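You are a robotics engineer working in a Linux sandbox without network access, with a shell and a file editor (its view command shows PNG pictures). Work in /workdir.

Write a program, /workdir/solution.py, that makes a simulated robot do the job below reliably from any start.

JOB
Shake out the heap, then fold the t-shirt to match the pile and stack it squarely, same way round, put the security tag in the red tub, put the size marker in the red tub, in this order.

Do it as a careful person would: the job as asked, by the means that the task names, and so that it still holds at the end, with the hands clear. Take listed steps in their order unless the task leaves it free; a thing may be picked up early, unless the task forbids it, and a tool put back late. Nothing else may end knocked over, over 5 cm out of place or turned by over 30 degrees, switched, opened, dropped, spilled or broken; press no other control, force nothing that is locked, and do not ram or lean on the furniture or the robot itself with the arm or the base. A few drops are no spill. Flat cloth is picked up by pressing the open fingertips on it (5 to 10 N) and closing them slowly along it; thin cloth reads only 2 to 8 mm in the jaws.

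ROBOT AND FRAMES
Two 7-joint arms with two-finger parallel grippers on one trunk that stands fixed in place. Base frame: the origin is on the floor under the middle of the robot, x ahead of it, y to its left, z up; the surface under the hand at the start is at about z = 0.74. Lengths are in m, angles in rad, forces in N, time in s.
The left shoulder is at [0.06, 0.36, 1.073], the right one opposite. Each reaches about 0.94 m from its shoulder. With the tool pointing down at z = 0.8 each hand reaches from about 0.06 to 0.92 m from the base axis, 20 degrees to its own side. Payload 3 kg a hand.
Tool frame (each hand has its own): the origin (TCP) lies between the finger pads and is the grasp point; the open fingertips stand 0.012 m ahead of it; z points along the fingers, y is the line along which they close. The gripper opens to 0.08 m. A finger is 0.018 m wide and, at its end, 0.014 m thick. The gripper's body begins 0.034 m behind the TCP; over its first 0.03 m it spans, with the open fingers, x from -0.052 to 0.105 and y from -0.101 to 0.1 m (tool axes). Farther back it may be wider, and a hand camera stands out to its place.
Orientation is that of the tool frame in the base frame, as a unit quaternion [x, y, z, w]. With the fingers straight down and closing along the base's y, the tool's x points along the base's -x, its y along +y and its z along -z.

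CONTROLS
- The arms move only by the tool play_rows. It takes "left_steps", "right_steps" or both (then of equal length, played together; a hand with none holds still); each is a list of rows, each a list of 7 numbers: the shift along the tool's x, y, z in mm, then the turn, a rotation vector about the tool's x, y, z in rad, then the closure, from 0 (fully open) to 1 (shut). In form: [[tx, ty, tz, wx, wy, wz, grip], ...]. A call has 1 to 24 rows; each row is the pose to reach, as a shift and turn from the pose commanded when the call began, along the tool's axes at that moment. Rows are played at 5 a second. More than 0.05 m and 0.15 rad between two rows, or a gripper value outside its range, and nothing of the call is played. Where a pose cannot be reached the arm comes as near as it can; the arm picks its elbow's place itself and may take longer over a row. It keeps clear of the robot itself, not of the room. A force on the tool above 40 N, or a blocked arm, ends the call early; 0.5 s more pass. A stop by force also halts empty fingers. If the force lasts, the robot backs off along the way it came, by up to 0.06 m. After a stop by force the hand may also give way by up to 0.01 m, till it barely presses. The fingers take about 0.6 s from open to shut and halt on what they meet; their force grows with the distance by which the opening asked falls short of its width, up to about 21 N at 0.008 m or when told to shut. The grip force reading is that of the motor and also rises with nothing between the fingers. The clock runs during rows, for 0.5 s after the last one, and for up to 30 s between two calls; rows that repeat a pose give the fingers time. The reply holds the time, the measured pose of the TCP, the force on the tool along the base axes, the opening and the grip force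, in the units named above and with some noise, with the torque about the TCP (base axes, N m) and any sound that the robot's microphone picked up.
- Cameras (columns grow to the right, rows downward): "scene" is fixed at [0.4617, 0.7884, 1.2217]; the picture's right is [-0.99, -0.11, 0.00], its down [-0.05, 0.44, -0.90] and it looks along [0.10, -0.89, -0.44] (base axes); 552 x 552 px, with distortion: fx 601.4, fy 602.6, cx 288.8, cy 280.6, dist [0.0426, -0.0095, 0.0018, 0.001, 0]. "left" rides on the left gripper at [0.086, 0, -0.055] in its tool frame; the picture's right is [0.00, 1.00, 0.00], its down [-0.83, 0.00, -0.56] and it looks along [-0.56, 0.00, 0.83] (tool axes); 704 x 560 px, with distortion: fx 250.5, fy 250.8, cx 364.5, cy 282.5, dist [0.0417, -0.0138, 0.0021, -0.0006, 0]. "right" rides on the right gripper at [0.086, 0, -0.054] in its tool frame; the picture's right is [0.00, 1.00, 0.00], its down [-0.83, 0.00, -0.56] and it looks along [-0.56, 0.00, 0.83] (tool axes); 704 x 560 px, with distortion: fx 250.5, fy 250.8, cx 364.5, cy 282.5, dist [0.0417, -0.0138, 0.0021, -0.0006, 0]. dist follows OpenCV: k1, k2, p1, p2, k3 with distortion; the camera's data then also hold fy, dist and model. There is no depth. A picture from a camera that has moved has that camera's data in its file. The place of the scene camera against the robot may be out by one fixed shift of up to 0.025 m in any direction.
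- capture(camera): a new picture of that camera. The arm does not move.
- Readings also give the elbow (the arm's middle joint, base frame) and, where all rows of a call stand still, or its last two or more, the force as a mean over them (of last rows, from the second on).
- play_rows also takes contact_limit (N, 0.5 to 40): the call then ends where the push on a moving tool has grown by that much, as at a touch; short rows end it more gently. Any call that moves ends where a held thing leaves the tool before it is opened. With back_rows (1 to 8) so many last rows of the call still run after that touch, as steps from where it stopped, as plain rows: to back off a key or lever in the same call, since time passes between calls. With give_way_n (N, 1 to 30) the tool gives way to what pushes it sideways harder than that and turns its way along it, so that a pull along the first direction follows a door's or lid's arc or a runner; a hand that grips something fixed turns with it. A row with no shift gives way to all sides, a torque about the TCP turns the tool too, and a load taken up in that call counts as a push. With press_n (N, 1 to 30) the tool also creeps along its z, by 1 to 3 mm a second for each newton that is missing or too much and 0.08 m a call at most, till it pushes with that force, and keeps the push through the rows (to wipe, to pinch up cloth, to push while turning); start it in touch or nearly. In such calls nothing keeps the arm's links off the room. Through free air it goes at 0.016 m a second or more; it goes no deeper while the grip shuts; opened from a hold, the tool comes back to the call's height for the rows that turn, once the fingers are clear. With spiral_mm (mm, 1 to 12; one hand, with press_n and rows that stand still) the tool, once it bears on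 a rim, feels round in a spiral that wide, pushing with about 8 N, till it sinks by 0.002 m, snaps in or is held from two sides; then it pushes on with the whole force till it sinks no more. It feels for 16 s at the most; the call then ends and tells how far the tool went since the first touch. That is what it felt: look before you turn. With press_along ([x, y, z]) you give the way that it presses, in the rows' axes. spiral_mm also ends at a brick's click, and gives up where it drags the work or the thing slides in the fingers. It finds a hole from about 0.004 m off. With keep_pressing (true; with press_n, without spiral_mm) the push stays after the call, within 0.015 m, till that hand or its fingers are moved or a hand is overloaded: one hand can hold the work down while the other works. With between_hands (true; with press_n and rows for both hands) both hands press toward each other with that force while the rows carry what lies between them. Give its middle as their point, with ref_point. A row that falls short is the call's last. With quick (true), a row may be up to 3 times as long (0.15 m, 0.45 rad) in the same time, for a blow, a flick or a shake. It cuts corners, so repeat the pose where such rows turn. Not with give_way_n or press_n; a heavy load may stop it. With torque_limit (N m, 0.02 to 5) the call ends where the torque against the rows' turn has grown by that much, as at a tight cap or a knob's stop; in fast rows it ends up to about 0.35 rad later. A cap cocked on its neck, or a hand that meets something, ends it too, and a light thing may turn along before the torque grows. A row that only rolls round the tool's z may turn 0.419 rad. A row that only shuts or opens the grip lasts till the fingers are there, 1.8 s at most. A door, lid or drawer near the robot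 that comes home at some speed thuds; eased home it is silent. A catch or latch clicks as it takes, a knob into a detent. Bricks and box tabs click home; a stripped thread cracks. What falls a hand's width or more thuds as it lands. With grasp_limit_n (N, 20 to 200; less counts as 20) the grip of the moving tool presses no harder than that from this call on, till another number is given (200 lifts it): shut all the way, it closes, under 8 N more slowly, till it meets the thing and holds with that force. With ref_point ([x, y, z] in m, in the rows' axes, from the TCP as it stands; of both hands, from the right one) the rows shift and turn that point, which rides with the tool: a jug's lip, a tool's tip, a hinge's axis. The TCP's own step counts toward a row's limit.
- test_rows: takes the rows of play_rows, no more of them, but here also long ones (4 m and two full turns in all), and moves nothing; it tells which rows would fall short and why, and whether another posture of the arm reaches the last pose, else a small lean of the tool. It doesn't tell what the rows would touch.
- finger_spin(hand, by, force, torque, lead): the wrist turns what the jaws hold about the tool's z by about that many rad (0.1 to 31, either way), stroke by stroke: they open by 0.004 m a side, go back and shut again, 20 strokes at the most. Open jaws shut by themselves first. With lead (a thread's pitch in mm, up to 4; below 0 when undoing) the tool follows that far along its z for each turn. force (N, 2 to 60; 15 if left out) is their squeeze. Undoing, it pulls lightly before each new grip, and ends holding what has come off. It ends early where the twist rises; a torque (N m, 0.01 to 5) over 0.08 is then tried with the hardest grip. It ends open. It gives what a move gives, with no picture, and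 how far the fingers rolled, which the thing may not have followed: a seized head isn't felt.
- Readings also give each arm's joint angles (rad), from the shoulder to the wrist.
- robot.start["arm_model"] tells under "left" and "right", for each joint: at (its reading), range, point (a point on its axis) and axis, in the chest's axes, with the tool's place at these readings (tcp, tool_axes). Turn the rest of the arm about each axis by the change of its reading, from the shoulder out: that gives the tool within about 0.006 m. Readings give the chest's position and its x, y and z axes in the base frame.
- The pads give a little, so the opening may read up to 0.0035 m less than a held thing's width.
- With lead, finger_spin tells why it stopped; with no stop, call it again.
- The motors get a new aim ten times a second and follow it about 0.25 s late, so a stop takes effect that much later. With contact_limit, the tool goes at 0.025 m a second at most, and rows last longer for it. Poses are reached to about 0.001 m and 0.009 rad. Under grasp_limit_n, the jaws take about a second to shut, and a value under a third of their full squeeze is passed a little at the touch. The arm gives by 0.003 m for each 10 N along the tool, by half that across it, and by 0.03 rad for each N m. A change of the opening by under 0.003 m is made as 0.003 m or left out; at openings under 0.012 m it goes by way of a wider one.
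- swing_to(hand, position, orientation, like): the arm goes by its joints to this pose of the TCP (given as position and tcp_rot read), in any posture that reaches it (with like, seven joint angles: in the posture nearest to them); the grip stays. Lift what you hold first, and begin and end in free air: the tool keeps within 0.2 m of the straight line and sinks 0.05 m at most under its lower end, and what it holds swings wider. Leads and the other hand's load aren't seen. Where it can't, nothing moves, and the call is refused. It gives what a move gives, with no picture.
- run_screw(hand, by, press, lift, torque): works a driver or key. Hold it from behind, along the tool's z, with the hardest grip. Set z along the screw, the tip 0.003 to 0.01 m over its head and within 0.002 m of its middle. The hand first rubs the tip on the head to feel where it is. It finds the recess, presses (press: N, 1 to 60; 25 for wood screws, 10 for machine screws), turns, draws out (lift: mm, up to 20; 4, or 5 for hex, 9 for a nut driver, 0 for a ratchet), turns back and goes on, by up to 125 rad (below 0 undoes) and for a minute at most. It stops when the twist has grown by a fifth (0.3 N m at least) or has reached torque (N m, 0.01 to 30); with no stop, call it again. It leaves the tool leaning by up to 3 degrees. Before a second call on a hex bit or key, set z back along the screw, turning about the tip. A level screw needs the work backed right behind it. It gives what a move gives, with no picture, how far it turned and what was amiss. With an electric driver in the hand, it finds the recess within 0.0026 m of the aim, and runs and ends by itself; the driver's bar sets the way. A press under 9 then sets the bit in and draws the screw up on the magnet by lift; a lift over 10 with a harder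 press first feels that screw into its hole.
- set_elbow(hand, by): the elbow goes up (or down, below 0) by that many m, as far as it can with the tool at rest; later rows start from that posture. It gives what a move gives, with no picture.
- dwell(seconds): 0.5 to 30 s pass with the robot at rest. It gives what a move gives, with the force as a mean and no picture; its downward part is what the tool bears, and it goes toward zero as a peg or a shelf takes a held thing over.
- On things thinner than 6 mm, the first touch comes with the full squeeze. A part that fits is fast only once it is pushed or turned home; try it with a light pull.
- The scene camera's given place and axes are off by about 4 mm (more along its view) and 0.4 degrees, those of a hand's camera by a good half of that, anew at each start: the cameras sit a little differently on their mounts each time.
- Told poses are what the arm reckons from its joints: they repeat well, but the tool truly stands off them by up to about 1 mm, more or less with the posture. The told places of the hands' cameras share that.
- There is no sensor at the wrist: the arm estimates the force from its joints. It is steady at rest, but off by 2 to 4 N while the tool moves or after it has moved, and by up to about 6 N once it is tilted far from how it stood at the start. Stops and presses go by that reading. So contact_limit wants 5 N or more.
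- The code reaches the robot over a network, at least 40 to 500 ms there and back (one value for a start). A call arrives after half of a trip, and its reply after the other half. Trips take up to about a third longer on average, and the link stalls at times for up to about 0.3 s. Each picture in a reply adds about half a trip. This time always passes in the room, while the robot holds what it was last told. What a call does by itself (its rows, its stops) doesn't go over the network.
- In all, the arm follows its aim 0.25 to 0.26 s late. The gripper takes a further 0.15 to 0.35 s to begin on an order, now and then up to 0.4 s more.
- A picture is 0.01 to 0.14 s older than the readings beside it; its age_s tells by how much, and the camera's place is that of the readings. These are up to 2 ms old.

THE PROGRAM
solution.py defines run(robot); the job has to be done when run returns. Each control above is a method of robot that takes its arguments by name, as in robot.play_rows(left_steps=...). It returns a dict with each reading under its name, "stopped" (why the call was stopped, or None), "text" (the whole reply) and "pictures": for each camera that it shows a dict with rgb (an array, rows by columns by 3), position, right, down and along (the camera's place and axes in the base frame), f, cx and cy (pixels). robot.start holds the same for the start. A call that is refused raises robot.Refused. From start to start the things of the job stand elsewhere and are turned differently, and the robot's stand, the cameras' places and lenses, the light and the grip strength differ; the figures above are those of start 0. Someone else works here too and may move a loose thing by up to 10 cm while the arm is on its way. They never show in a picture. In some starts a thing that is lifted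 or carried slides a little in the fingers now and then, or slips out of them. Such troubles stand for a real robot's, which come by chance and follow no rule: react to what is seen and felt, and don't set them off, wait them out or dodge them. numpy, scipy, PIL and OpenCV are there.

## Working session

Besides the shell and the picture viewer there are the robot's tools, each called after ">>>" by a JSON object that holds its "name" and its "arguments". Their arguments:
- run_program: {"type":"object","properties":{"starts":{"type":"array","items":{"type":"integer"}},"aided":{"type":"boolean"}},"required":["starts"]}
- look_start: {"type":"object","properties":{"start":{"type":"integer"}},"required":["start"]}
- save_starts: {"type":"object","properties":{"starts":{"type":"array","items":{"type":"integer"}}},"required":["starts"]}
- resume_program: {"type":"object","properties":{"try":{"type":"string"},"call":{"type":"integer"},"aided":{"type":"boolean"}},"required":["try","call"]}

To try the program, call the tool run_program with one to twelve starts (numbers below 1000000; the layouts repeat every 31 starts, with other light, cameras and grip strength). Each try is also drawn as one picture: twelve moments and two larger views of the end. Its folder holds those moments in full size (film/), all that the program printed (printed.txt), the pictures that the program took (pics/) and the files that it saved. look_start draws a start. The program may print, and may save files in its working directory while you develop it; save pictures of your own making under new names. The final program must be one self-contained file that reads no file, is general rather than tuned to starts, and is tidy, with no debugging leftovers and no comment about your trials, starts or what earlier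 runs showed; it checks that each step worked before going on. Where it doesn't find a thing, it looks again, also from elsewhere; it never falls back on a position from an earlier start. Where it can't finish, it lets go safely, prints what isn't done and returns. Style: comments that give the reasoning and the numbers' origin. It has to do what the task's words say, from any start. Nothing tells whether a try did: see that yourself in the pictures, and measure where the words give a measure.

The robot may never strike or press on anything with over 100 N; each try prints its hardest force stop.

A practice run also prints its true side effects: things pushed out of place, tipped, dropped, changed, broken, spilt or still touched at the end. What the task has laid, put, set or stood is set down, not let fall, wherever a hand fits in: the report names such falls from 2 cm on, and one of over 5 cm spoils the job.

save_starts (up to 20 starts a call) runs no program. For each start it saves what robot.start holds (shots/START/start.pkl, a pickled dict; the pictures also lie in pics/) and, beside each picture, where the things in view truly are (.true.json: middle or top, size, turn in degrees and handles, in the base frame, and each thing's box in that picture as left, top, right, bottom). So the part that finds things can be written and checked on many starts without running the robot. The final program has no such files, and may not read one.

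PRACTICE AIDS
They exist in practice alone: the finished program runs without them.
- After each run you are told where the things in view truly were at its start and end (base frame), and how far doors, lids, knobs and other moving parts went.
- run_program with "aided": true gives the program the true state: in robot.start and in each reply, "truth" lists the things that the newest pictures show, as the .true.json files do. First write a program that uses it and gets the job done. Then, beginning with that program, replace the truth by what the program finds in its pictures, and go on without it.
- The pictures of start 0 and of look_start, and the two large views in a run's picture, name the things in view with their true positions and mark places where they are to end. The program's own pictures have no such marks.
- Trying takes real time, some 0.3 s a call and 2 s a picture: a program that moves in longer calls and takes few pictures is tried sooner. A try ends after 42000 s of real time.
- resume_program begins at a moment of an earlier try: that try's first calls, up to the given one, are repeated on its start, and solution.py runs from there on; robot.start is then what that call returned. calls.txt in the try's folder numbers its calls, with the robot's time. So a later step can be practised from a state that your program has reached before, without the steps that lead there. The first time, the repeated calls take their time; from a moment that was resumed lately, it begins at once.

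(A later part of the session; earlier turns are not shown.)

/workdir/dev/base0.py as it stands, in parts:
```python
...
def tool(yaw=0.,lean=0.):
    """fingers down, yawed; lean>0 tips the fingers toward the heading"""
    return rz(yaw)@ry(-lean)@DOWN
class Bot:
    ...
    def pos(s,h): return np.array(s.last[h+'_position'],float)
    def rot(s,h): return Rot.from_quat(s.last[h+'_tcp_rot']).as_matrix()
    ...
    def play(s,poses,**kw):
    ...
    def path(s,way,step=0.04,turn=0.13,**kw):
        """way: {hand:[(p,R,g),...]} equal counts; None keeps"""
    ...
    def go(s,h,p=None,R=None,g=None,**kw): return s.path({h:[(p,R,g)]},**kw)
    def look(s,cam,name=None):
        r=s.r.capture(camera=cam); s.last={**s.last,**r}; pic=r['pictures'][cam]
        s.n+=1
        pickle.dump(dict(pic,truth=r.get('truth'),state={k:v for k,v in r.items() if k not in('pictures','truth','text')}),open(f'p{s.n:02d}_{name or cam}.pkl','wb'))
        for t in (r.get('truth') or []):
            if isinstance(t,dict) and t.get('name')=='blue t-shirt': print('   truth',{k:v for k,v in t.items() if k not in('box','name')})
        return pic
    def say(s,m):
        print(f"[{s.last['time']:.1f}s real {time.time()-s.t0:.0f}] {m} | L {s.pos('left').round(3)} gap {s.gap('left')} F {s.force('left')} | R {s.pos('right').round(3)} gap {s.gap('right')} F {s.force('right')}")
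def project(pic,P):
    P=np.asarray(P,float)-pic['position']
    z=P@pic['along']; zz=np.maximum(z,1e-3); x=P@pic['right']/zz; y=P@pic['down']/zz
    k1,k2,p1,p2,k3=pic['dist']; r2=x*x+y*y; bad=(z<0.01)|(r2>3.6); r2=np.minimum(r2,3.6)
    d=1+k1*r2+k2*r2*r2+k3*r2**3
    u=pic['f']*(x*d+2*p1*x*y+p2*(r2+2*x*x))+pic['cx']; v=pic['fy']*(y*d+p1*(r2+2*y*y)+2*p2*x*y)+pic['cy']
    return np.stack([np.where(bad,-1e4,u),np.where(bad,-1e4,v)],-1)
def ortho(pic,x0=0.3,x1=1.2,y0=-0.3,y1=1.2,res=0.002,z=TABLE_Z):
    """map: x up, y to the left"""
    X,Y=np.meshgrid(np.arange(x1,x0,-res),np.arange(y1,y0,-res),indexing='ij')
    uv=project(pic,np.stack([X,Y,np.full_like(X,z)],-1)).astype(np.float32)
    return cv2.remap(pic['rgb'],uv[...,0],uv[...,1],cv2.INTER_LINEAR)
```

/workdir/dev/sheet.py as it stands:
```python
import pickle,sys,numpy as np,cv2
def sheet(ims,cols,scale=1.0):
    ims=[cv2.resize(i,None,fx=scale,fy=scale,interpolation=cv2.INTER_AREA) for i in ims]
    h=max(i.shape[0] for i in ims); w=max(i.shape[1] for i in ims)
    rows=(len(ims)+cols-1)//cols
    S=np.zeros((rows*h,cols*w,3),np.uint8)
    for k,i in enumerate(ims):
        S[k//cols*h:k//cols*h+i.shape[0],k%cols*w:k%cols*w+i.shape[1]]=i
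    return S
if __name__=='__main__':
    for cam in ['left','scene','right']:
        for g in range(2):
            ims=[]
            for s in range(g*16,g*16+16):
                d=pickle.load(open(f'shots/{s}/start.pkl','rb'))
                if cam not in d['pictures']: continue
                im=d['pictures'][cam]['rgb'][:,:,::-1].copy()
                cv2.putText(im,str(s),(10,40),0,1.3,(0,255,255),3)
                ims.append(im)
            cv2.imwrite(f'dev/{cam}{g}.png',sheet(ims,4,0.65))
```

View /workdir/runs/003_start0/film.png

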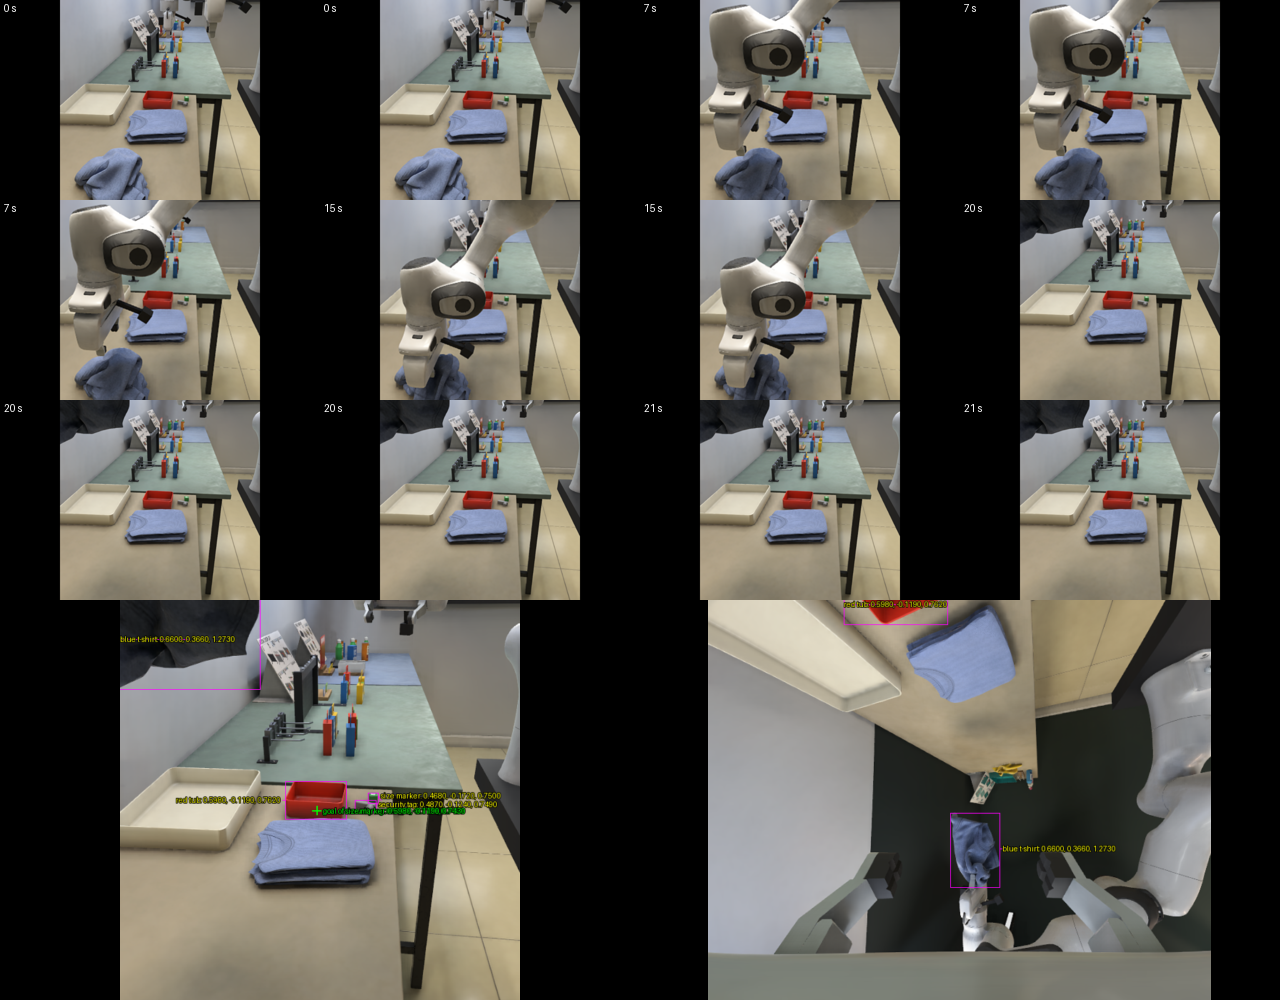

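```bash
cd /workdir; cat > dev/v.py <<'E'
import sys,pickle,numpy as np,cv2
sys.path.insert(0,'/workdir/dev')
from base0 import *
from sheet import sheet
def load(f): return pickle.load(open(f,'rb'))
def grid(im,x1,y1,res):
    im=im.copy()
    for x in np.arange(0.3,1.25,0.1):
        r=int((x1-x)/res); cv2.line(im,(0,r),(12,r),(255,255,0),1); cv2.putText(im,f'{x:.1f}',(14,r+4),0,0.4,(255,255,0),1)
    for y in np.arange(-0.3,1.25,0.1):
        c=int((y1-y)/res); cv2.line(im,(c,0),(c,12),(255,255,0),1); cv2.putText(im,f'{y:.1f}',(c-10,24),0,0.4,(255,255,0),1)
    return im
def save(name,im): cv2.imwrite('/workdir/dev/'+name,im[:,:,::-1])
E
python3 -c "
import sys; sys.path.insert(0,'dev')
from v import *
d='runs/003_start0/'
p=load(d+'p01_left.pkl')
o=grid(ortho(p),1.2,1.2,0.002)
r=load(d+'p03_right.pkl')['rgb'][::-1,::-1]
save('a.png',sheet([o,p['rgb'],cv2.resize(r[130:330,290:500],None,fx=2.8,fy=2.8),load(d+'p05_left.pkl')['rgb']],2))
"
```

```text
(no output)
```

View /workdir/dev/a.png

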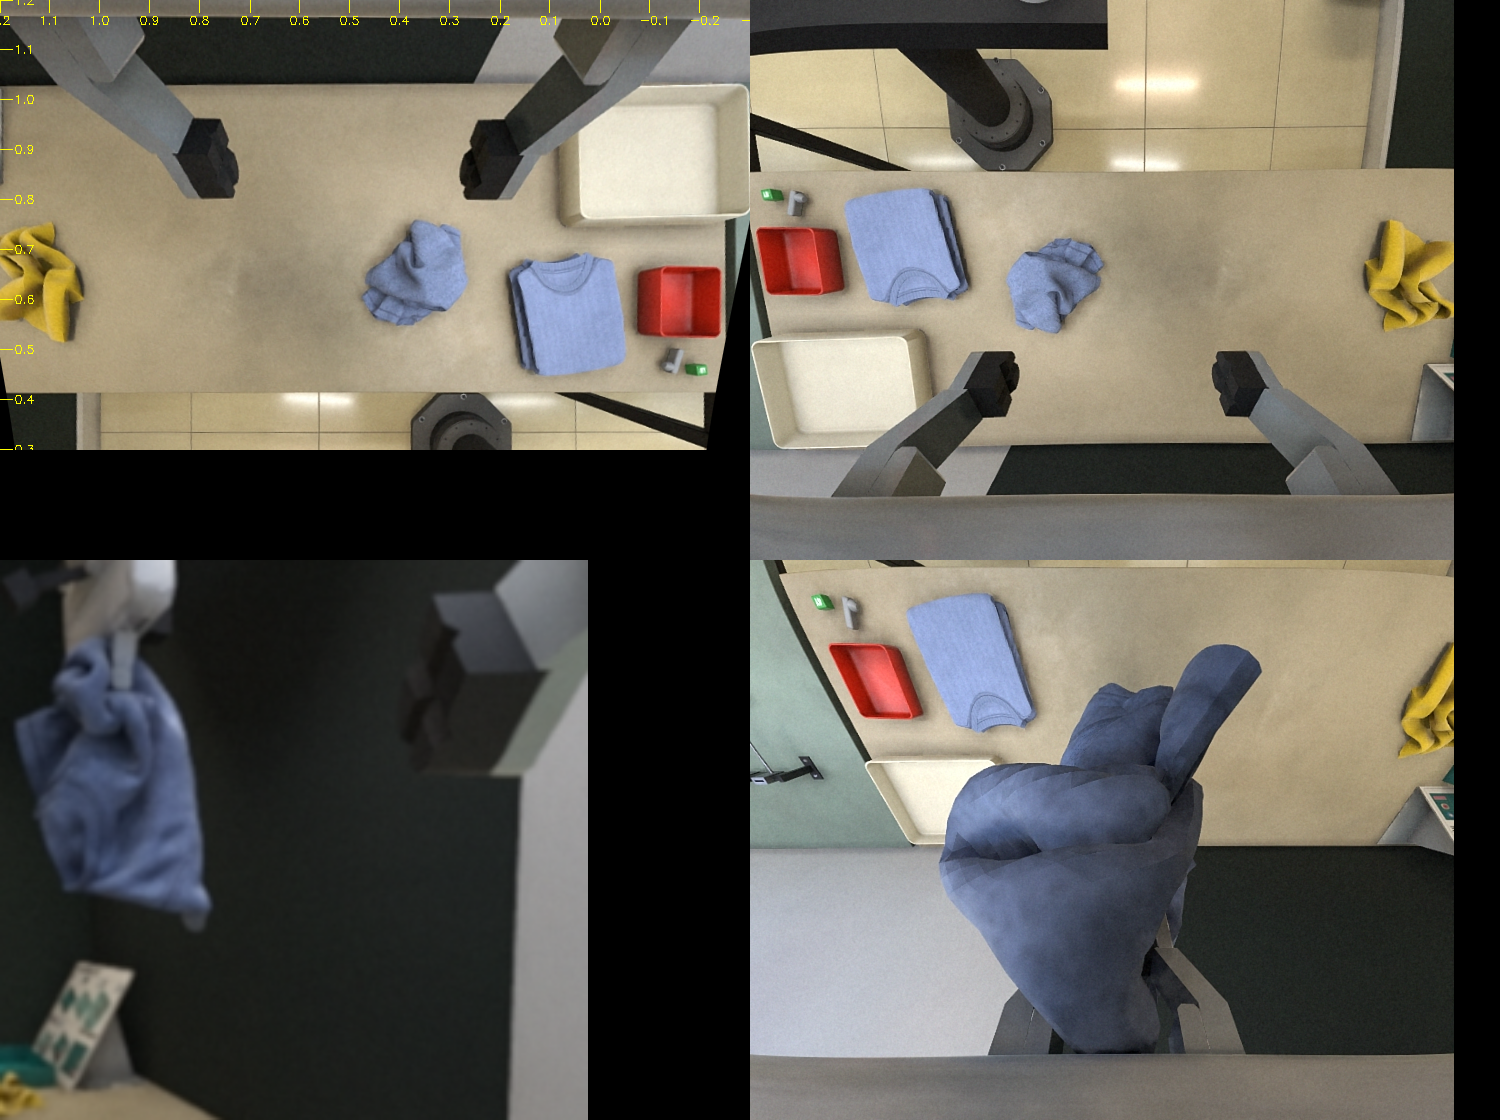

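```bash
cd /workdir; which gcc g++ cc clang tcc rustc; python3 -c "import numba" ; python3 -c "import torch"; python3 -c "import mujoco"; pip list 2>/dev/null | head -40; free -g | head -2
cat > dev/kin.py <<'E'
import numpy as np,pickle
from scipy.spatial.transform import Rotation as Rot
_d=pickle.load(open('/workdir/shots/0/start.pkl','rb')); M=_d['arm_model']; CH=np.array([0,0,1.073])
def rod(a,t):
    K=np.array([[0,-a[2],a[1]],[a[2],0,-a[0]],[-a[1],a[0],0]]); return np.eye(3)+np.sin(t)*K+(1-np.cos(t))*K@K
def fk(h,q):
    m=M[h]; R=np.eye(3); t=CH.copy(); P=[];A=[]
    for i in range(7):
        a=np.array(m['axis'][i]); a=a/np.linalg.norm(a); p=np.array(m['point'][i])
        P.append(R@p+t); A.append(R@a)
        Ri=rod(a,q[i]-m['at'][i]); t=t+R@(p-Ri@p); R=R@Ri
    return R@np.array(m['tcp'])+t, R@np.array(m['tool_axes']).T, np.array(P), np.array(A)
def ik(h,p,R,q0=None,it=80):
    m=M[h]; lo,hi=np.array(m['range']).T; q=np.array(m['at'] if q0 is None else q0,float)
    for _ in range(it):
        pp,RR,P,A=fk(h,q)
        e=np.r_[p-pp,0.3*Rot.from_matrix(R@RR.T).as_rotvec()]
        if np.linalg.norm(e)<3e-4: break
        J=np.vstack([np.cross(A,pp-P).T,0.3*A.T])
        free=np.ones(7,bool)
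        for _ in range(3):
            Jf=J*free; dq=Jf.T@np.linalg.solve(Jf@Jf.T+1e-3*np.eye(6),e)
            b=((q<=lo+0.02)&(dq<0))|((q>=hi-0.02)&(dq>0))
            if not b.any(): break
            free&=~b
        dq*=min(1,0.3/max(1e-9,np.abs(dq).max())); q=np.clip(q+dq,lo+0.02,hi-0.02)
    return q,np.linalg.norm(e)
E
python3 -c "
import sys; sys.path.insert(0,'dev')
from kin import *; from base0 import *
print(fk('left',[0.056, 0.44, -0.377, 1.122, 0.021, 2.039, -0.321])[:2])
for h,sy in (('right',-0.36),):
  for z in (0.752,0.8,1.0,1.2,1.4):
   for lean in (0,0.35,0.7,1.0,1.4):
    out=[]
    for x in (0.45,0.5,0.6,0.7,0.8):
        best=None;q=None
        for y in np.arange(-0.3,0.7,0.01):
            yaw=np.arctan2(y-sy,x-0.06)
            q,e=ik(h,np.array([x,y,z]),tool(yaw,lean),q)
            if e<0.002: best=y
            elif best is not None: break
        out.append(None if best is None else round(float(best),2))
    print(h,z,lean,out)
"
```

```text
               total        used        free      shared  buff/cache   available
Mem:               3           0           3           0           0           3
(array([0.61958712, 0.49992633, 1.19860834]), array([[-8.99661815e-01,  3.48876328e-03, -4.36584035e-01],
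       [ 3.93432909e-03,  9.99994233e-01, -1.14839114e-04],
       [ 4.36579936e-01, -1.82550600e-03, -8.99666615e-01]]))
right 0.752 0 [0.33, 0.3, 0.23, 0.12, -0.06]
right 0.752 0.35 [0.4, 0.37, 0.3, 0.21, 0.07]
right 0.752 0.7 [0.43, 0.41, 0.34, 0.25, 0.13]
right 0.752 1.0 [0.43, 0.4, 0.34, 0.25, 0.12]
right 0.752 1.4 [None, None, None, None, None]
right 0.8 0 [0.34, 0.31, 0.23, 0.13, -0.04]
right 0.8 0.35 [0.41, 0.38, 0.31, 0.22, 0.09]
right 0.8 0.7 [0.45, 0.42, 0.36, 0.27, 0.15]
right 0.8 1.0 [0.45, 0.42, 0.36, 0.27, 0.15]
right 0.8 1.4 [None, None, None, None, None]
right 1.0 0 [0.33, 0.3, 0.22, 0.11, -0.07]
right 1.0 0.35 [0.41, 0.38, 0.32, 0.22, 0.09]
right 1.0 0.7 [0.47, 0.44, 0.38, 0.3, 0.18]
right 1.0 1.0 [0.49, 0.47, 0.41, 0.33, 0.22]
right 1.0 1.4 [None, 0.45, 0.39, 0.31, 0.2]
right 1.2 0 [0.25, 0.21, 0.12, -0.02, None]
right 1.2 0.35 [0.35, 0.32, 0.24, 0.14, -0.03]
right 1.2 0.7 [0.43, 0.4, 0.34, 0.25, 0.12]
right 1.2 1.0 [0.47, 0.45, 0.38, 0.3, 0.19]
right 1.2 1.4 [0.49, 0.46, 0.4, 0.32, 0.21]
right 1.4 0 [0.06, 0.0, -0.17, None, None]
right 1.4 0.35 [0.19, 0.16, 0.05, -0.13, None]
right 1.4 0.7 [0.31, 0.28, 0.2, 0.08, -0.11]
right 1.4 1.0 [0.38, 0.36, 0.28, 0.19, 0.04]
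right 1.4 1.4 [0.43, 0.4, 0.34, 0.25, 0.12]which: no gcc in (/usr/local/sbin:/usr/local/bin:/usr/sbin:/usr/bin:/sbin:/bin)
which: no g++ in (/usr/local/sbin:/usr/local/bin:/usr/sbin:/usr/bin:/sbin:/bin)
which: no cc in (/usr/local/sbin:/usr/local/bin:/usr/sbin:/usr/bin:/sbin:/bin)
which: no clang in (/usr/local/sbin:/usr/local/bin:/usr/sbin:/usr/bin:/sbin:/bin)
which: no tcc in (/usr/local/sbin:/usr/local/bin:/usr/sbin:/usr/bin:/sbin:/bin)
which: no rustc in (/usr/local/sbin:/usr/local/bin:/usr/sbin:/usr/bin:/sbin:/bin)
Traceback (most recent call last):
  File "<string>", line 1, in <module>
    import numba
ModuleNotFoundError: No module named 'numba'
Traceback (most recent call last):
  File "<string>", line 1, in <module>
    import torch
ModuleNotFoundError: No module named 'torch'
```

```bash
cd /workdir; ls . dev runs
```

```text
.:
dev
pics
runs
shots
solution.py
start0

dev:
a.png
base0.py
e1.py
kin.py
left0.png
left1.png
right0.png
right1.png
scene0.png
scene1.png
sheet.py
v.py

runs:
003_start0
```

```bash
cd /workdir; python3 -c "
import sys; sys.path.insert(0,'dev')
from kin import *; from base0 import *
np.set_printoptions(precision=2,suppress=True)
def chain(h,L):
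    q=None;cur=None
    for p,yaw,lean in L:
        p=np.array(p);R=tool(yaw,lean)
        if cur is not None:
            rv=Rot.from_matrix(cur[1].T@R).as_rotvec()
            for k in range(1,8): q,e=ik(h,cur[0]+(p-cur[0])*k/8,cur[1]@Rot.from_rotvec(rv*k/8).as_matrix(),q)
        q,e=ik(h,p,R,q); cur=(p,R); print(h,p,yaw,lean,'err %.3f'%e,q)
chain('left',[([0.65,0.4,0.8],0,0),([0.55,0.22,1.48],-0.8,1.0),([0.55,0.6,1.48],-1.0,1.0),([0.47,0.5,1.1],-1.1,1.0),([0.55,0.42,0.95],-1.4,1.0),([0.42,0.36,0.95],-0.7,1.0),([0.55,0.22,0.92],-0.8,1.0),([0.55,0.75,1.2],-1.0,1.0),([0.8,0.8,1.1],0.3,1.0)])
chain('right',[([0.55,-0.3,1.05],0,0),([0.42,-0.02,1.1],1.0,1.0),([0.56,0.02,0.95],1.5,1.0),([0.38,0.14,0.95],0.5,1.0),([0.55,0.22,0.92],0.9,1.0),([0.55,0.22,1.48],0.9,1.0),([0.55,0.22,1.48],0.9,1.3),([0.68,0.28,1.1],0.9,1.0)])
"
```

```text
left [0.65 0.4  0.8 ] 0 0 err 0.000 [ 0.13  0.57 -0.19  2.05  0.21  0.54 -0.21]
left [0.55 0.22 1.48] -0.8 1.0 err 0.000 [ 0.34 -0.46 -0.15  1.85  0.57  0.94 -0.77]
left [0.55 0.6  1.48] -1.0 1.0 err 0.000 [-0.02  0.34 -1.19  1.01  1.48  2.17 -1.45]
left [0.47 0.5  1.1 ] -1.1 1.0 err 0.000 [ 0.36 -0.48 -0.96  2.45  0.67  1.15 -1.97]
left [0.55 0.42 0.95] -1.4 1.0 err 0.000 [ 0.59  0.42 -1.08  2.23  1.24  1.56 -2.56]
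left [0.42 0.36 0.95] -0.7 1.0 err 0.000 [ 0.68 -0.65 -0.9   2.96  1.68  0.28 -2.56]
left [0.55 0.22 0.92] -0.8 1.0 err 0.000 [ 1.09  0.11 -0.89  2.54  2.17  0.67 -2.56]
left [0.55 0.75 1.2 ] -1.0 1.0 err 0.000 [ 1.39 -0.61 -2.02  1.45  0.45  1.53 -1.73]
left [0.8 0.8 1.1] 0.3 1.0 err 0.000 [ 2.38 -0.72 -2.8   1.37  0.39  0.12 -0.68]
right [ 0.55 -0.3   1.05] 0 0 err 0.000 [ 0.05 -0.14  0.07  2.28  0.01  0.99  0.11]
right [ 0.42 -0.02  1.1 ] 1.0 1.0 err 0.000 [ 1.83 -0.6  -0.86  2.72  0.92 -0.36 -1.23]
right [0.56 0.02 0.95] 1.5 1.0 err 0.000 [ 2.47 -0.93 -1.84  2.25  0.38  0.11 -1.61]
right [0.38 0.14 0.95] 0.5 1.0 err 0.000 [ 2.14  0.67 -0.92  2.42  0.7  -0.44  0.26]
right [0.55 0.22 0.92] 0.9 1.0 err 0.000 [ 1.06  0.77 -0.32  1.85 -0.38 -0.5   0.49]
right [0.55 0.22 1.48] 0.9 1.0 err 0.000 [ 0.41  0.42  0.71  0.95 -0.38  0.86  0.11]
right [0.55 0.22 1.48] 0.9 1.3 err 0.000 [ 0.28  0.3   0.71  1.3  -0.37  0.31  0.18]
right [0.68 0.28 1.1 ] 0.9 1.0 err 0.000 [ 0.47  0.89  0.47  1.16 -0.56  0.18  0.19]
```

```bash
cd /workdir; cat > dev/e2.py <<'E'
def blue(rgb):
    f=cv2.GaussianBlur(rgb,(0,0),1.0).astype(np.float32)+4
    r,g,b=f[...,0],f[...,1],f[...,2]
    return (b>1.27*r)&(b>1.13*g)&(b>30)
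def rays(pic,uv):
    K=np.array([[pic['f'],0,pic['cx']],[0,pic['fy'],pic['cy']],[0,0,1]])
    n=cv2.undistortPointsIter(np.asarray(uv,np.float64).reshape(-1,1,2),K,np.asarray(pic['dist'],float),None,None,(3,30,1e-6)).reshape(-1,2)
    return n[:,:1]*pic['right']+n[:,1:]*pic['down']+pic['along']
def hang_points(pic,top):
    """blue pixels put on the upright plane through top that faces the camera"""
    m=cv2.morphologyEx(blue(pic['rgb']).astype(np.uint8),cv2.MORPH_OPEN,np.ones((3,3)))
    n,lab=cv2.connectedComponents(m)
    v,u=np.nonzero(m); d=rays(pic,np.c_[u,v]); nrm=(top-pic['position'])*[1,1,0]; D=np.linalg.norm(nrm); nrm/=D
    t=D/np.maximum(d@nrm,1e-3); P=pic['position']+d*t[:,None]
    ok=(np.linalg.norm((P-top)[:,:2],axis=1)<0.22)&(P[:,2]>0.80)
    core=ok&(np.linalg.norm((P-top)[:,:2],axis=1)<0.1)&(P[:,2]>0.86)
    if core.sum()<30: return None
    k=np.bincount(lab[v,u][core]).argmax(); s=ok&(lab[v,u]==k)
    return P[s]
def tip_of(P,band=0.025):
    z=np.sort(P[:,2])[5]; q=P[P[:,2]<z+band].mean(0); return q,z
def meet(cs,qs):
    A=np.zeros((3,3));bb=np.zeros(3)
    for c,q in zip(cs,qs):
        d=(q-c)/np.linalg.norm(q-c); N=np.eye(3)-np.outer(d,d); A+=N; bb+=N@c
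    return np.linalg.solve(A,bb)
HEAD={'left':-1.0,'right':0.95}
ST=np.array([0.55,0.22,1.5])
def hv(a): return np.array([np.cos(a),np.sin(a),0])
def take(b,h,o):
    top=b.pos(o); a=HEAD[h]
    P=hang_points(b.look(h),top); q,z=tip_of(P); print('first',q,z)
    cs=[];qs=[]
    for da in ((0.45,-0.25) if h=='right' else (0.2,-0.5)):
        b.go(h,np.r_[q[:2],max(z+0.05,0.9)]-0.14*hv(a+da),tool(a+da,1.0))
        pic=b.look(h); qq,zz=tip_of(hang_points(pic,np.r_[q[:2],top[2]])); cs.append(pic['position']); qs.append(qq); print('view',qq,zz)
    t=meet(cs,qs); print('tip',t)
    R=tool(a,1.1); g=t+[0,0,0.008]+0.008*R[:,2]
    b.path({h:[(g-0.09*R[:,2],R),(g,R)]},step=0.03); b.look(h)
    b.go(h,g=1); b.say('taken'); return top[2]-g[2]
def swap(b,h,o,L):
    """h holds the tip: up to the station while o goes aside, then o lets go"""
    aside=ST+(np.array([-0.03,0.3,-0.12]) if o=='left' else np.array([-0.05,-0.25,-0.1]))
    b.path({h:[(ST,tool(HEAD[h],1.1))],o:[(aside,None)]}); b.go(o,g=0)
    b.path({o:[(aside-0.05*hv(HEAD[o]),None),(np.r_[ST[:2],1.15]-0.3*hv(HEAD[o]),tool(HEAD[o],1.0))]}); b.say('swapped')
def run(robot):
    b=Bot(robot)
    T=[t for t in robot.start['truth'] if t['name']=='blue t-shirt'][0]; c=np.array(T['centre'])
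    b.path({'left':[([c[0],c[1],0.9],tool(0,0)),([c[0],c[1],0.812],None)],'right':[(np.r_[ST[:2],1.2]-0.33*hv(HEAD['right']),tool(HEAD['right'],1.0)),(None,)]})
    b.go('left',g=1); b.say('shut')
    b.path({'left':[([c[0],c[1],1.05],None),(ST-[0,0,0.1],tool(HEAD['left'],1.1))]}); b.say('lifted')
    p=b.pos('left');R=b.rot('left')
    b.play({'left':[(p+[0,0,dz],R,1) for dz in (0.08,0.08,-0.05,-0.05,0.08,0.08,-0.05,-0.05,0,0,0,0,0,0)]},quick=True); b.say('shaken')
    L=take(b,'right','left'); swap(b,'right','left',L)
    L=take(b,'left','right'); swap(b,'left','right',L)
    L=take(b,'right','left'); print('L',L)
    pr=np.array([0.68,0.27,1.16]); d=np.array([0.17,0.985,0]); pl=pr+d*(L-0.015)
    b.path({'right':[([0.6,0.15,1.15],None),(pr,tool(0.85,1.1))],'left':[([0.6,0.45,1.35],tool(-0.6,1.0)),(pl,tool(0.1,1.1))]}); b.say('spread')
    b.look('left');b.look('right');b.look('scene')
    b.path({'right':[(pr+[0,0,-0.1],None),([0.46,0.33,0.79],tool(0.95,0.7))],'left':[(pl+[0,0,-0.1],None),(np.array([0.46,0.33,0.79])+np.array([0.05,0.999,0])*(L-0.015),tool(0.1,0.5))]},step=0.03)
    b.path({'right':[(None,None,0)],'left':[(None,None,0)]})
    b.path({'right':[(b.pos('right')+[0,-0.05,0.08],None),([0.45,0.0,1.05],None)],'left':[(b.pos('left')+[0,0.03,0.08],None),([0.66,0.58,1.15],tool(0,-0.45))]})
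    b.look('left'); b.say('end')
E
cat dev/base0.py dev/e2.py > solution.py; python3 -c "
import sys; sys.path.insert(0,'.'); sys.path.insert(0,'dev')
from solution import *; from v import load
p=load('runs/003_start0/p03_right.pkl'); P=hang_points(p,np.array([0.651,0.369,1.349])); print(len(P),tip_of(P))
"
```

```text
4626 (array([0.68888328, 0.35548588, 1.13939026]), np.float64(1.1238822241629067))
```

>>> {"name": "run_program", "arguments": {"starts": [0,1,13], "aided": true}}

```text
start 0: the program crashed; ended at 57 s after 27 calls; force stops 0; side effects: none; picture: runs/004_start0/film.png
truly, at the start (base frame, m): blue t-shirt middle [0.651, 0.368, 0.77], its own corners (two of the hem, then the upper outer ends) [[0.722, 0.376, 0.742], [0.666, 0.369, 0.741], [0.615, 0.469, 0.741], [0.711, 0.292, 0.741]], the middle of its top edge [0.564, 0.394, 0.744], 20% lying open; security tag middle [0.487, -0.124, 0.749], turned 162.0 degrees; red tub top [0.598, -0.119, 0.743], turned -91.0 degrees; size marker middle [0.468, -0.172, 0.75], turned -82.0 degrees; lint sheet pack middle [0.615, -0.499, 0.807], turned -86.0 degrees; rim block pack middle [0.545, -0.499, 0.802], turned -85.0 degrees; display hook middle [0.735, -0.44, 0.807], turned -90.0 degrees; lint sheet pack middle [0.545, -0.582, 0.807], turned -85.0 degrees; display hook middle [0.735, -0.5, 0.807], turned -90.0 degrees; rim block pack middle [0.615, -0.582, 0.802], turned -94.0 degrees; display hook middle [0.735, -0.56, 0.807], turned -90.0 degrees; red tub middle [0.598, -0.119, 0.762], turned -91.0 degrees; folded blue t-shirt middle [0.577, 0.088, 0.771], turned -82.0 degrees; folded blue t-shirt middle [0.589, 0.098, 0.75], turned -84.0 degrees
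truly, at the end (base frame, m): blue t-shirt middle [0.474, -0.056, 0.778], its own corners (two of the hem, then the upper outer ends) [[0.557, 0.003, 0.783], [0.499, -0.061, 0.741], [0.513, -0.128, 0.741], [0.476, -0.082, 0.751]], the middle of its top edge [0.475, -0.098, 0.744], 19% lying open; security tag middle [0.487, -0.124, 0.749], turned 162.0 degrees; size marker middle [0.468, -0.172, 0.75], turned -82.0 degrees; folded blue t-shirt middle [0.577, 0.088, 0.771], turned -82.0 degrees
51], [0.535, 0.207, 1.2]], 'lies_open': 0.09, 'neck': [0.534, 0.23, 1.467]}
first [0.51965012 0.20147165 1.11974958] 1.107611525856549
   truth {'centre': [0.554, 0.244, 1.281], 'corners': [[0.51, 0.196, 1.351], [0.594, 0.182, 1.324], [0.606, 0.263, 1.069], [0.506, 0.305, 1.201]], 'top_z': 1.52, 'own_corners': [[0.584, 0.276, 1.035], [0.585, 0.217, 1.094], [0.515, 0.189, 1.351], [0.535, 0.207, 1.2]], 'lies_open': 0.09, 'neck': [0.534, 0.23, 1.467]}
view [0.54163914 0.22263759 1.1071114 ] 1.093920997882511
   truth {'centre': [0.555, 0.244, 1.281], 'corners': [[0.51, 0.195, 1.351], [0.594, 0.182, 1.325], [0.608, 0.261, 1.069], [0.508, 0.305, 1.201]], 'top_z': 1.52, 'own_corners': [[0.586, 0.274, 1.035], [0.586, 0.217, 1.094], [0.515, 0.188, 1.351], [0.535, 0.208, 1.2]], 'lies_open': 0.09, 'neck': [0.534, 0.23, 1.467]}
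view [0.54734652 0.20336689 0.88420147] 0.8719978042079771
tip [0.48785107 0.32650646 1.07799374]
   truth {'centre': [0.554, 0.244, 1.28], 'corners': [[0.51, 0.196, 1.351], [0.594, 0.182, 1.324], [0.607, 0.261, 1.069], [0.508, 0.306, 1.201]], 'top_z': 1.52, 'own_corners': [[0.585, 0.275, 1.035], [0.585, 0.216, 1.094], [0.515, 0.189, 1.351], [0.535, 0.207, 1.2]], 'lies_open': 0.09, 'neck': [0.534, 0.23, 1.467]}
[48.3s real 446] taken | L [0.492 0.32  1.082] gap 0.0 F [-0.5  0.7  2.2] | R [0.55  0.22  1.499] gap 0.002 F [ 0.7  1.6 -1.1]
[55.8s real 505] swapped | L [0.549 0.221 1.5  ] gap 0.0 F [-1.7 -0.6  2.1] | R [ 0.375 -0.024  1.15 ] gap 0.0796 F [ 0.9  0.6 -0.6]
   truth {'centre': [0.474, -0.056, 0.778], 'corners': [[0.407, -0.11, 0.753], [0.525, -0.151, 0.765], [0.566, 0.008, 0.783], [0.429, 0.039, 0.755]], 'top_z': 0.844, 'own_corners': [[0.557, 0.003, 0.783], [0.499, -0.061, 0.741], [0.513, -0.128, 0.741], [0.476, -0.082, 0.751]], 'lies_open': 0.19, 'neck': [0.475, -0.098, 0.744]}
Traceback (most recent call last):
  File "solution.py", line 126, in run
    L=take(b,'right','left'); print('L',L)
  File "solution.py", line 102, in take
    P=hang_points(b.look(h),top); q,z=tip_of(P); print('first',q,z)
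                                      ~~~~~~^^^
  File "solution.py", line 91, in tip_of
    z=np.sort(P[:,2])[5]; q=P[P[:,2]<z+band].mean(0); return q,z
              ~^^^^^
TypeError: 'NoneType' object is not subscriptable

start 1: the program crashed; ended at 52 s after 23 calls; force stops 0; side effects: none; picture: runs/004_start1/film.png
truly, at the start (base frame, m): blue t-shirt middle [0.668, 0.393, 0.77], its own corners (two of the hem, then the upper outer ends) [[0.598, 0.385, 0.742], [0.653, 0.391, 0.741], [0.705, 0.291, 0.741], [0.609, 0.468, 0.741]], the middle of its top edge [0.755, 0.366, 0.744], 20% lying open; security tag middle [0.482, -0.1, 0.749], turned -159.0 degrees; red tub top [0.653, -0.163, 0.743], turned -90.0 degrees; size marker middle [0.545, -0.14, 0.75], turned 71.0 degrees; folded blue t-shirt middle [0.571, 0.076, 0.771], turned -96.0 degrees; folded blue t-shirt middle [0.581, 0.074, 0.75], turned -98.0 degrees; rim block pack middle [0.545, -0.499, 0.802], turned -85.0 degrees; lint sheet pack middle [0.615, -0.499, 0.807], turned -86.0 degrees; red tub middle [0.653, -0.163, 0.762], turned -90.0 degrees; lint sheet pack middle [0.545, -0.582, 0.807], turned -85.0 degrees; display hook middle [0.735, -0.44, 0.807], turned -90.0 degrees; rim block pack middle [0.615, -0.582, 0.802], turned -94.0 degrees; display hook middle [0.735, -0.5, 0.807], turned -90.0 degrees
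truly, at the end (base frame, m): blue t-shirt middle [0.535, 0.481, 0.761], its own corners (two of the hem, then the upper outer ends) [[0.408, 0.533, 0.733], [0.467, 0.458, 0.742], [0.649, 0.447, 0.741], [0.524, 0.575, 0.741]], the middle of its top edge [0.577, 0.489, 0.741], 28% lying open; security tag middle [0.482, -0.1, 0.749], turned -159.0 degrees; size marker middle [0.545, -0.14, 0.75], turned 71.0 degrees
623, 0.142, 1.167], [0.57, 0.338, 1.148]], 'lies_open': 0.18, 'neck': [0.657, 0.269, 1.184]}
[30.8s real 348] taken | L [0.549 0.22  1.4  ] gap 0.0067 F [-1.1  0.9  0.6] | R [0.602 0.284 1.157] gap 0.0 F [ 1.1 -0.5  0.4]
[37.6s real 408] swapped | L [0.388 0.472 1.149] gap 0.0798 F [-2.8  0.6  0.4] | R [0.551 0.222 1.5  ] gap 0.0 F [ 1.   0.1 -0.3]
   truth {'centre': [0.535, 0.481, 0.761], 'corners': [[0.407, 0.54, 0.742], [0.452, 0.381, 0.751], [0.701, 0.454, 0.749], [0.642, 0.535, 0.746]], 'top_z': 0.822, 'own_corners': [[0.408, 0.533, 0.733], [0.467, 0.458, 0.742], [0.649, 0.447, 0.741], [0.524, 0.575, 0.741]], 'lies_open': 0.28, 'neck': [0.577, 0.489, 0.741]}
first [0.49709713 0.18709098 0.81360371] 0.8003654844414841
   truth {'centre': [0.535, 0.481, 0.761], 'corners': [[0.407, 0.54, 0.742], [0.452, 0.381, 0.751], [0.701, 0.454, 0.749], [0.642, 0.535, 0.746]], 'top_z': 0.822, 'own_corners': [[0.408, 0.533, 0.733], [0.467, 0.458, 0.742], [0.649, 0.447, 0.741], [0.524, 0.575, 0.741]], 'lies_open': 0.28, 'neck': [0.577, 0.489, 0.741]}
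view [0.39757928 0.11947369 1.1308699 ] 1.1163309340659235
   truth {'centre': [0.535, 0.481, 0.761], 'corners': [[0.407, 0.54, 0.742], [0.452, 0.381, 0.751], [0.701, 0.454, 0.749], [0.642, 0.535, 0.746]], 'top_z': 0.822, 'own_corners': [[0.408, 0.533, 0.733], [0.467, 0.458, 0.742], [0.649, 0.447, 0.741], [0.524, 0.575, 0.741]], 'lies_open': 0.28, 'neck': [0.577, 0.489, 0.741]}
view [0.5075689  0.18784269 1.01063078] 0.9977310834890869
tip [ 0.70347934 -1.45098206  2.1090735 ]
Traceback (most recent call last):
  File "solution.py", line 125, in run
    L=take(b,'left','right'); swap(b,'left','right',L)
  File "solution.py", line 109, in take
    b.path({h:[(g-0.09*R[:,2],R),(g,R)]},step=0.03); b.look(h)
    ~~~~~~^^^^^^^^^^^^^^^^^^^^^^^^^^^^^^^^^^^^^^^^^
  File "solution.py", line 48, in path
    return s.play(out,**kw)
           ~~~~~~^^^^^^^^^^
  File "solution.py", line 30, in play
    s.last=s.r.play_rows(**args,**kw)
           ~~~~~~~~~~~~~^^^^^^^^^^^^^
Refused: row 1 steps farther than a row can; nothing moved

start 13: the program ran to its end; ended at 77 s after 42 calls; force stops 0; side effects: none; picture: runs/004_start13/film.png
truly, at the start (base frame, m): blue t-shirt middle [0.669, 0.293, 0.77], its own corners (two of the hem, then the upper outer ends) [[0.598, 0.285, 0.742], [0.653, 0.291, 0.741], [0.705, 0.191, 0.741], [0.609, 0.368, 0.741]], the middle of its top edge [0.755, 0.266, 0.744], 20% lying open; security tag middle [0.596, -0.206, 0.749], turned -172.0 degrees; red tub top [0.626, -0.321, 0.743], turned 93.0 degrees; size marker middle [0.482, -0.253, 0.75], turned -22.0 degrees; folded blue t-shirt middle [0.583, -0.065, 0.771], turned -84.0 degrees; folded blue t-shirt middle [0.594, -0.057, 0.75], turned -87.0 degrees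; rim block pack middle [0.545, -0.599, 0.802], turned -85.0 degrees; red tub middle [0.626, -0.321, 0.762], turned 93.0 degrees; lint sheet pack middle [0.615, -0.599, 0.807], turned -86.0 degrees; lint sheet pack middle [0.545, -0.682, 0.807], turned -85.0 degrees; rim block pack middle [0.615, -0.682, 0.802], turned -94.0 degrees; display hook middle [0.735, -0.54, 0.807], turned -90.0 degrees
truly, at the end (base frame, m): blue t-shirt middle [0.516, 0.497, 0.76], its own corners (two of the hem, then the upper outer ends) [[0.577, 0.476, 0.742], [0.458, 0.535, 0.742], [0.58, 0.583, 0.741], [0.443, 0.29, 0.741]], the middle of its top edge [0.619, 0.44, 0.744], 33% lying open; security tag middle [0.596, -0.206, 0.749], turned -172.0 degrees; red tub top [0.626, -0.321, 0.743], turned 93.0 degrees; size marker middle [0.482, -0.253, 0.75], turned -22.0 degrees; folded blue t-shirt middle [0.583, -0.065, 0.771], turned -84.0 degrees; folded blue t-shirt middle [0.594, -0.057, 0.75], turned -87.0 degrees
 0.206, 1.308]}
view [0.50193799 0.19760173 1.2462178 ] 1.2307627589264123
   truth {'centre': [0.563, 0.198, 1.415], 'corners': [[0.478, 0.24, 1.392], [0.499, 0.123, 1.269], [0.676, 0.192, 1.301], [0.636, 0.24, 1.323]], 'top_z': 1.557, 'own_corners': [[0.537, 0.185, 1.337], [0.551, 0.216, 1.483], [0.553, 0.249, 1.322], [0.518, 0.134, 1.242]], 'lies_open': 0.12, 'neck': [0.62, 0.205, 1.308]}
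view [0.57781129 0.21458103 1.23024817] 1.2149980923933534
tip [0.5175514  0.13928768 1.2511914 ]
   truth {'centre': [0.563, 0.199, 1.415], 'corners': [[0.479, 0.241, 1.392], [0.497, 0.13, 1.268], [0.677, 0.192, 1.301], [0.637, 0.24, 1.323]], 'top_z': 1.557, 'own_corners': [[0.539, 0.186, 1.338], [0.551, 0.216, 1.484], [0.554, 0.249, 1.322], [0.518, 0.136, 1.242]], 'lies_open': 0.12, 'neck': [0.62, 0.205, 1.309]}
[64.0s real 714] taken | L [0.55  0.221 1.5  ] gap 0.008 F [-1.3  1.7 -0.4] | R [0.521 0.146 1.255] gap 0.0024 F [-1.6  2.3 -1.7]
L 0.2447373716406367
[67.1s real 760] spread | L [0.719 0.496 1.16 ] gap 0.0078 F [-3.2 -1.3 -3. ] | R [0.68 0.27 1.16] gap 0.0024 F [-0.8  3.1 -1.6]
   truth {'centre': [0.731, 0.444, 1.103], 'corners': [[0.662, 0.261, 1.166], [0.704, 0.275, 1.16], [0.785, 0.513, 0.997], [0.717, 0.559, 1.076]], 'top_z': 1.209, 'own_corners': [[0.739, 0.428, 1.002], [0.726, 0.494, 1.143], [0.72, 0.545, 0.98], [0.675, 0.264, 1.146]], 'lies_open': 0.17, 'neck': [0.754, 0.402, 0.996]}
   truth {'centre': [0.73, 0.444, 1.102], 'corners': [[0.662, 0.261, 1.165], [0.705, 0.275, 1.158], [0.779, 0.516, 0.994], [0.702, 0.553, 0.99]], 'top_z': 1.208, 'own_corners': [[0.737, 0.43, 1.002], [0.726, 0.494, 1.142], [0.708, 0.542, 0.98], [0.675, 0.263, 1.145]], 'lies_open': 0.17, 'neck': [0.748, 0.404, 0.995]}
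   truth {'centre': [0.73, 0.444, 1.102], 'corners': [[0.662, 0.261, 1.166], [0.704, 0.275, 1.159], [0.777, 0.515, 0.994], [0.693, 0.547, 0.991]], 'top_z': 1.208, 'own_corners': [[0.738, 0.429, 1.002], [0.725, 0.494, 1.143], [0.701, 0.536, 0.981], [0.675, 0.264, 1.145]], 'lies_open': 0.17, 'neck': [0.747, 0.404, 0.995]}
   truth {'centre': [0.516, 0.497, 0.76], 'corners': [[0.428, 0.59, 0.76], [0.431, 0.292, 0.742], [0.6, 0.391, 0.742], [0.606, 0.593, 0.75]], 'top_z': 0.814, 'own_corners': [[0.577, 0.476, 0.742], [0.458, 0.535, 0.742], [0.58, 0.583, 0.741], [0.443, 0.29, 0.741]], 'lies_open': 0.33, 'neck': [0.619, 0.44, 0.744]}
[77.0s real 859] end | L [0.66  0.58  1.149] gap 0.0799 F [-2.2  1.4 -0.5] | R [ 0.45  -0.002  1.048] gap 0.0799 F [-0.3  2.5 -0.2]
```

```bash
cd /workdir; cat > dev/show.py <<'E'
import sys,glob
sys.path.insert(0,'/workdir/dev'); sys.path.insert(0,'/workdir')
from v import *
# show.py out cols scale files...
out,cols,sc=sys.argv[1],int(sys.argv[2]),float(sys.argv[3]); ims=[]
for f in sys.argv[4:]:
    p=load(f); im=p['rgb'].copy()
    for t in (p.get('truth') or []):
        if t['name']=='blue t-shirt':
            for k,q in enumerate(t['own_corners']+[t['neck']]):
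                u=project(p,q); 
                if u[0]>-1000: cv2.circle(im,tuple(u.astype(int)),4,[(255,0,0),(255,128,0),(0,255,0),(0,255,255),(255,255,0)][k],1)
    if p['down'][2]>0: im=im[::-1,::-1].copy()
    cv2.putText(im,f.split('/')[-2][-8:]+' '+f.split('/')[-1][:-4],(5,25),0,0.8,(255,255,0),2); ims.append(im)
save(out,sheet(ims,cols,sc))
E
python3 dev/show.py a.png 4 0.62 runs/004_start0/p0[1-8]*.pkl runs/004_start1/p0[1-4]*.pkl; grep -v truth runs/004_start13/printed.txt | cut -c1-200
```

```text
[9.1s real 68] shut | L [0.669 0.293 0.812] gap 0.0071 F [ 0.3  1.1 -2. ] | R [ 0.358 -0.049  1.2  ] gap 0.0799 F [ 0.2  0.2 -1.9]
[13.3s real 115] lifted | L [0.552 0.22  1.401] gap 0.0067 F [ 0.7  0.7 -0.5] | R [ 0.358 -0.049  1.2  ] gap 0.0799 F [ 0.7  0.  -1.7]
[16.8s real 150] shaken | L [0.551 0.22  1.4  ] gap 0.0067 F [-1.9  1.1  0.2] | R [ 0.358 -0.049  1.2  ] gap 0.0799 F [ 0.5 -0.1 -0.7]
first [0.55749044 0.21514641 1.14417392] 1.1283935475401055
view [0.57785356 0.21175261 1.14363059] 1.1276690753240926
view [0.54999605 0.22408069 1.1418129 ] 1.1258800231108554
tip [0.59092586 0.26208294 1.14458661]
[31.1s real 311] taken | L [0.551 0.22  1.4  ] gap 0.0067 F [-2.4  0.3 -0.8] | R [0.595 0.268 1.149] gap 0.0028 F [-0.1  0.8  0.1]
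[37.8s real 393] swapped | L [0.388 0.477 1.149] gap 0.0797 F [-2.4  0.7 -0.3] | R [0.551 0.219 1.5  ] gap 0.0028 F [ 1.2  2.8 -0.5]
first [0.52917353 0.20534923 1.14949006] 1.1350757820449624
view [0.52702977 0.20325302 1.1425648 ] 1.127259308919211
view [0.57726509 0.20866682 1.25659075] 1.2400925593264802
tip [0.52759383 0.25884894 1.18049732]
[47.8s real 505] taken | L [0.532 0.253 1.184] gap 0.008 F [-2.9  0.   1. ] | R [0.55  0.219 1.5  ] gap 0.0028 F [ 0.2  1.6 -0.9]
[55.6s real 613] swapped | L [0.55  0.221 1.5  ] gap 0.008 F [-2.5  0.6 -2. ] | R [ 0.375 -0.024  1.15 ] gap 0.0799 F [-1.1  1.2  1.7]
first [0.60712836 0.17993648 1.28398199] 1.2691108725743545
view [0.50193799 0.19760173 1.2462178 ] 1.2307627589264123
view [0.57781129 0.21458103 1.23024817] 1.2149980923933534
tip [0.5175514  0.13928768 1.2511914 ]
[64.0s real 714] taken | L [0.55  0.221 1.5  ] gap 0.008 F [-1.3  1.7 -0.4] | R [0.521 0.146 1.255] gap 0.0024 F [-1.6  2.3 -1.7]
L 0.2447373716406367
[67.1s real 760] spread | L [0.719 0.496 1.16 ] gap 0.0078 F [-3.2 -1.3 -3. ] | R [0.68 0.27 1.16] gap 0.0024 F [-0.8  3.1 -1.6]
[77.0s real 859] end | L [0.66  0.58  1.149] gap 0.0799 F [-2.2  1.4 -0.5] | R [ 0.45  -0.002  1.048] gap 0.0799 F [-0.3  2.5 -0.2]
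```

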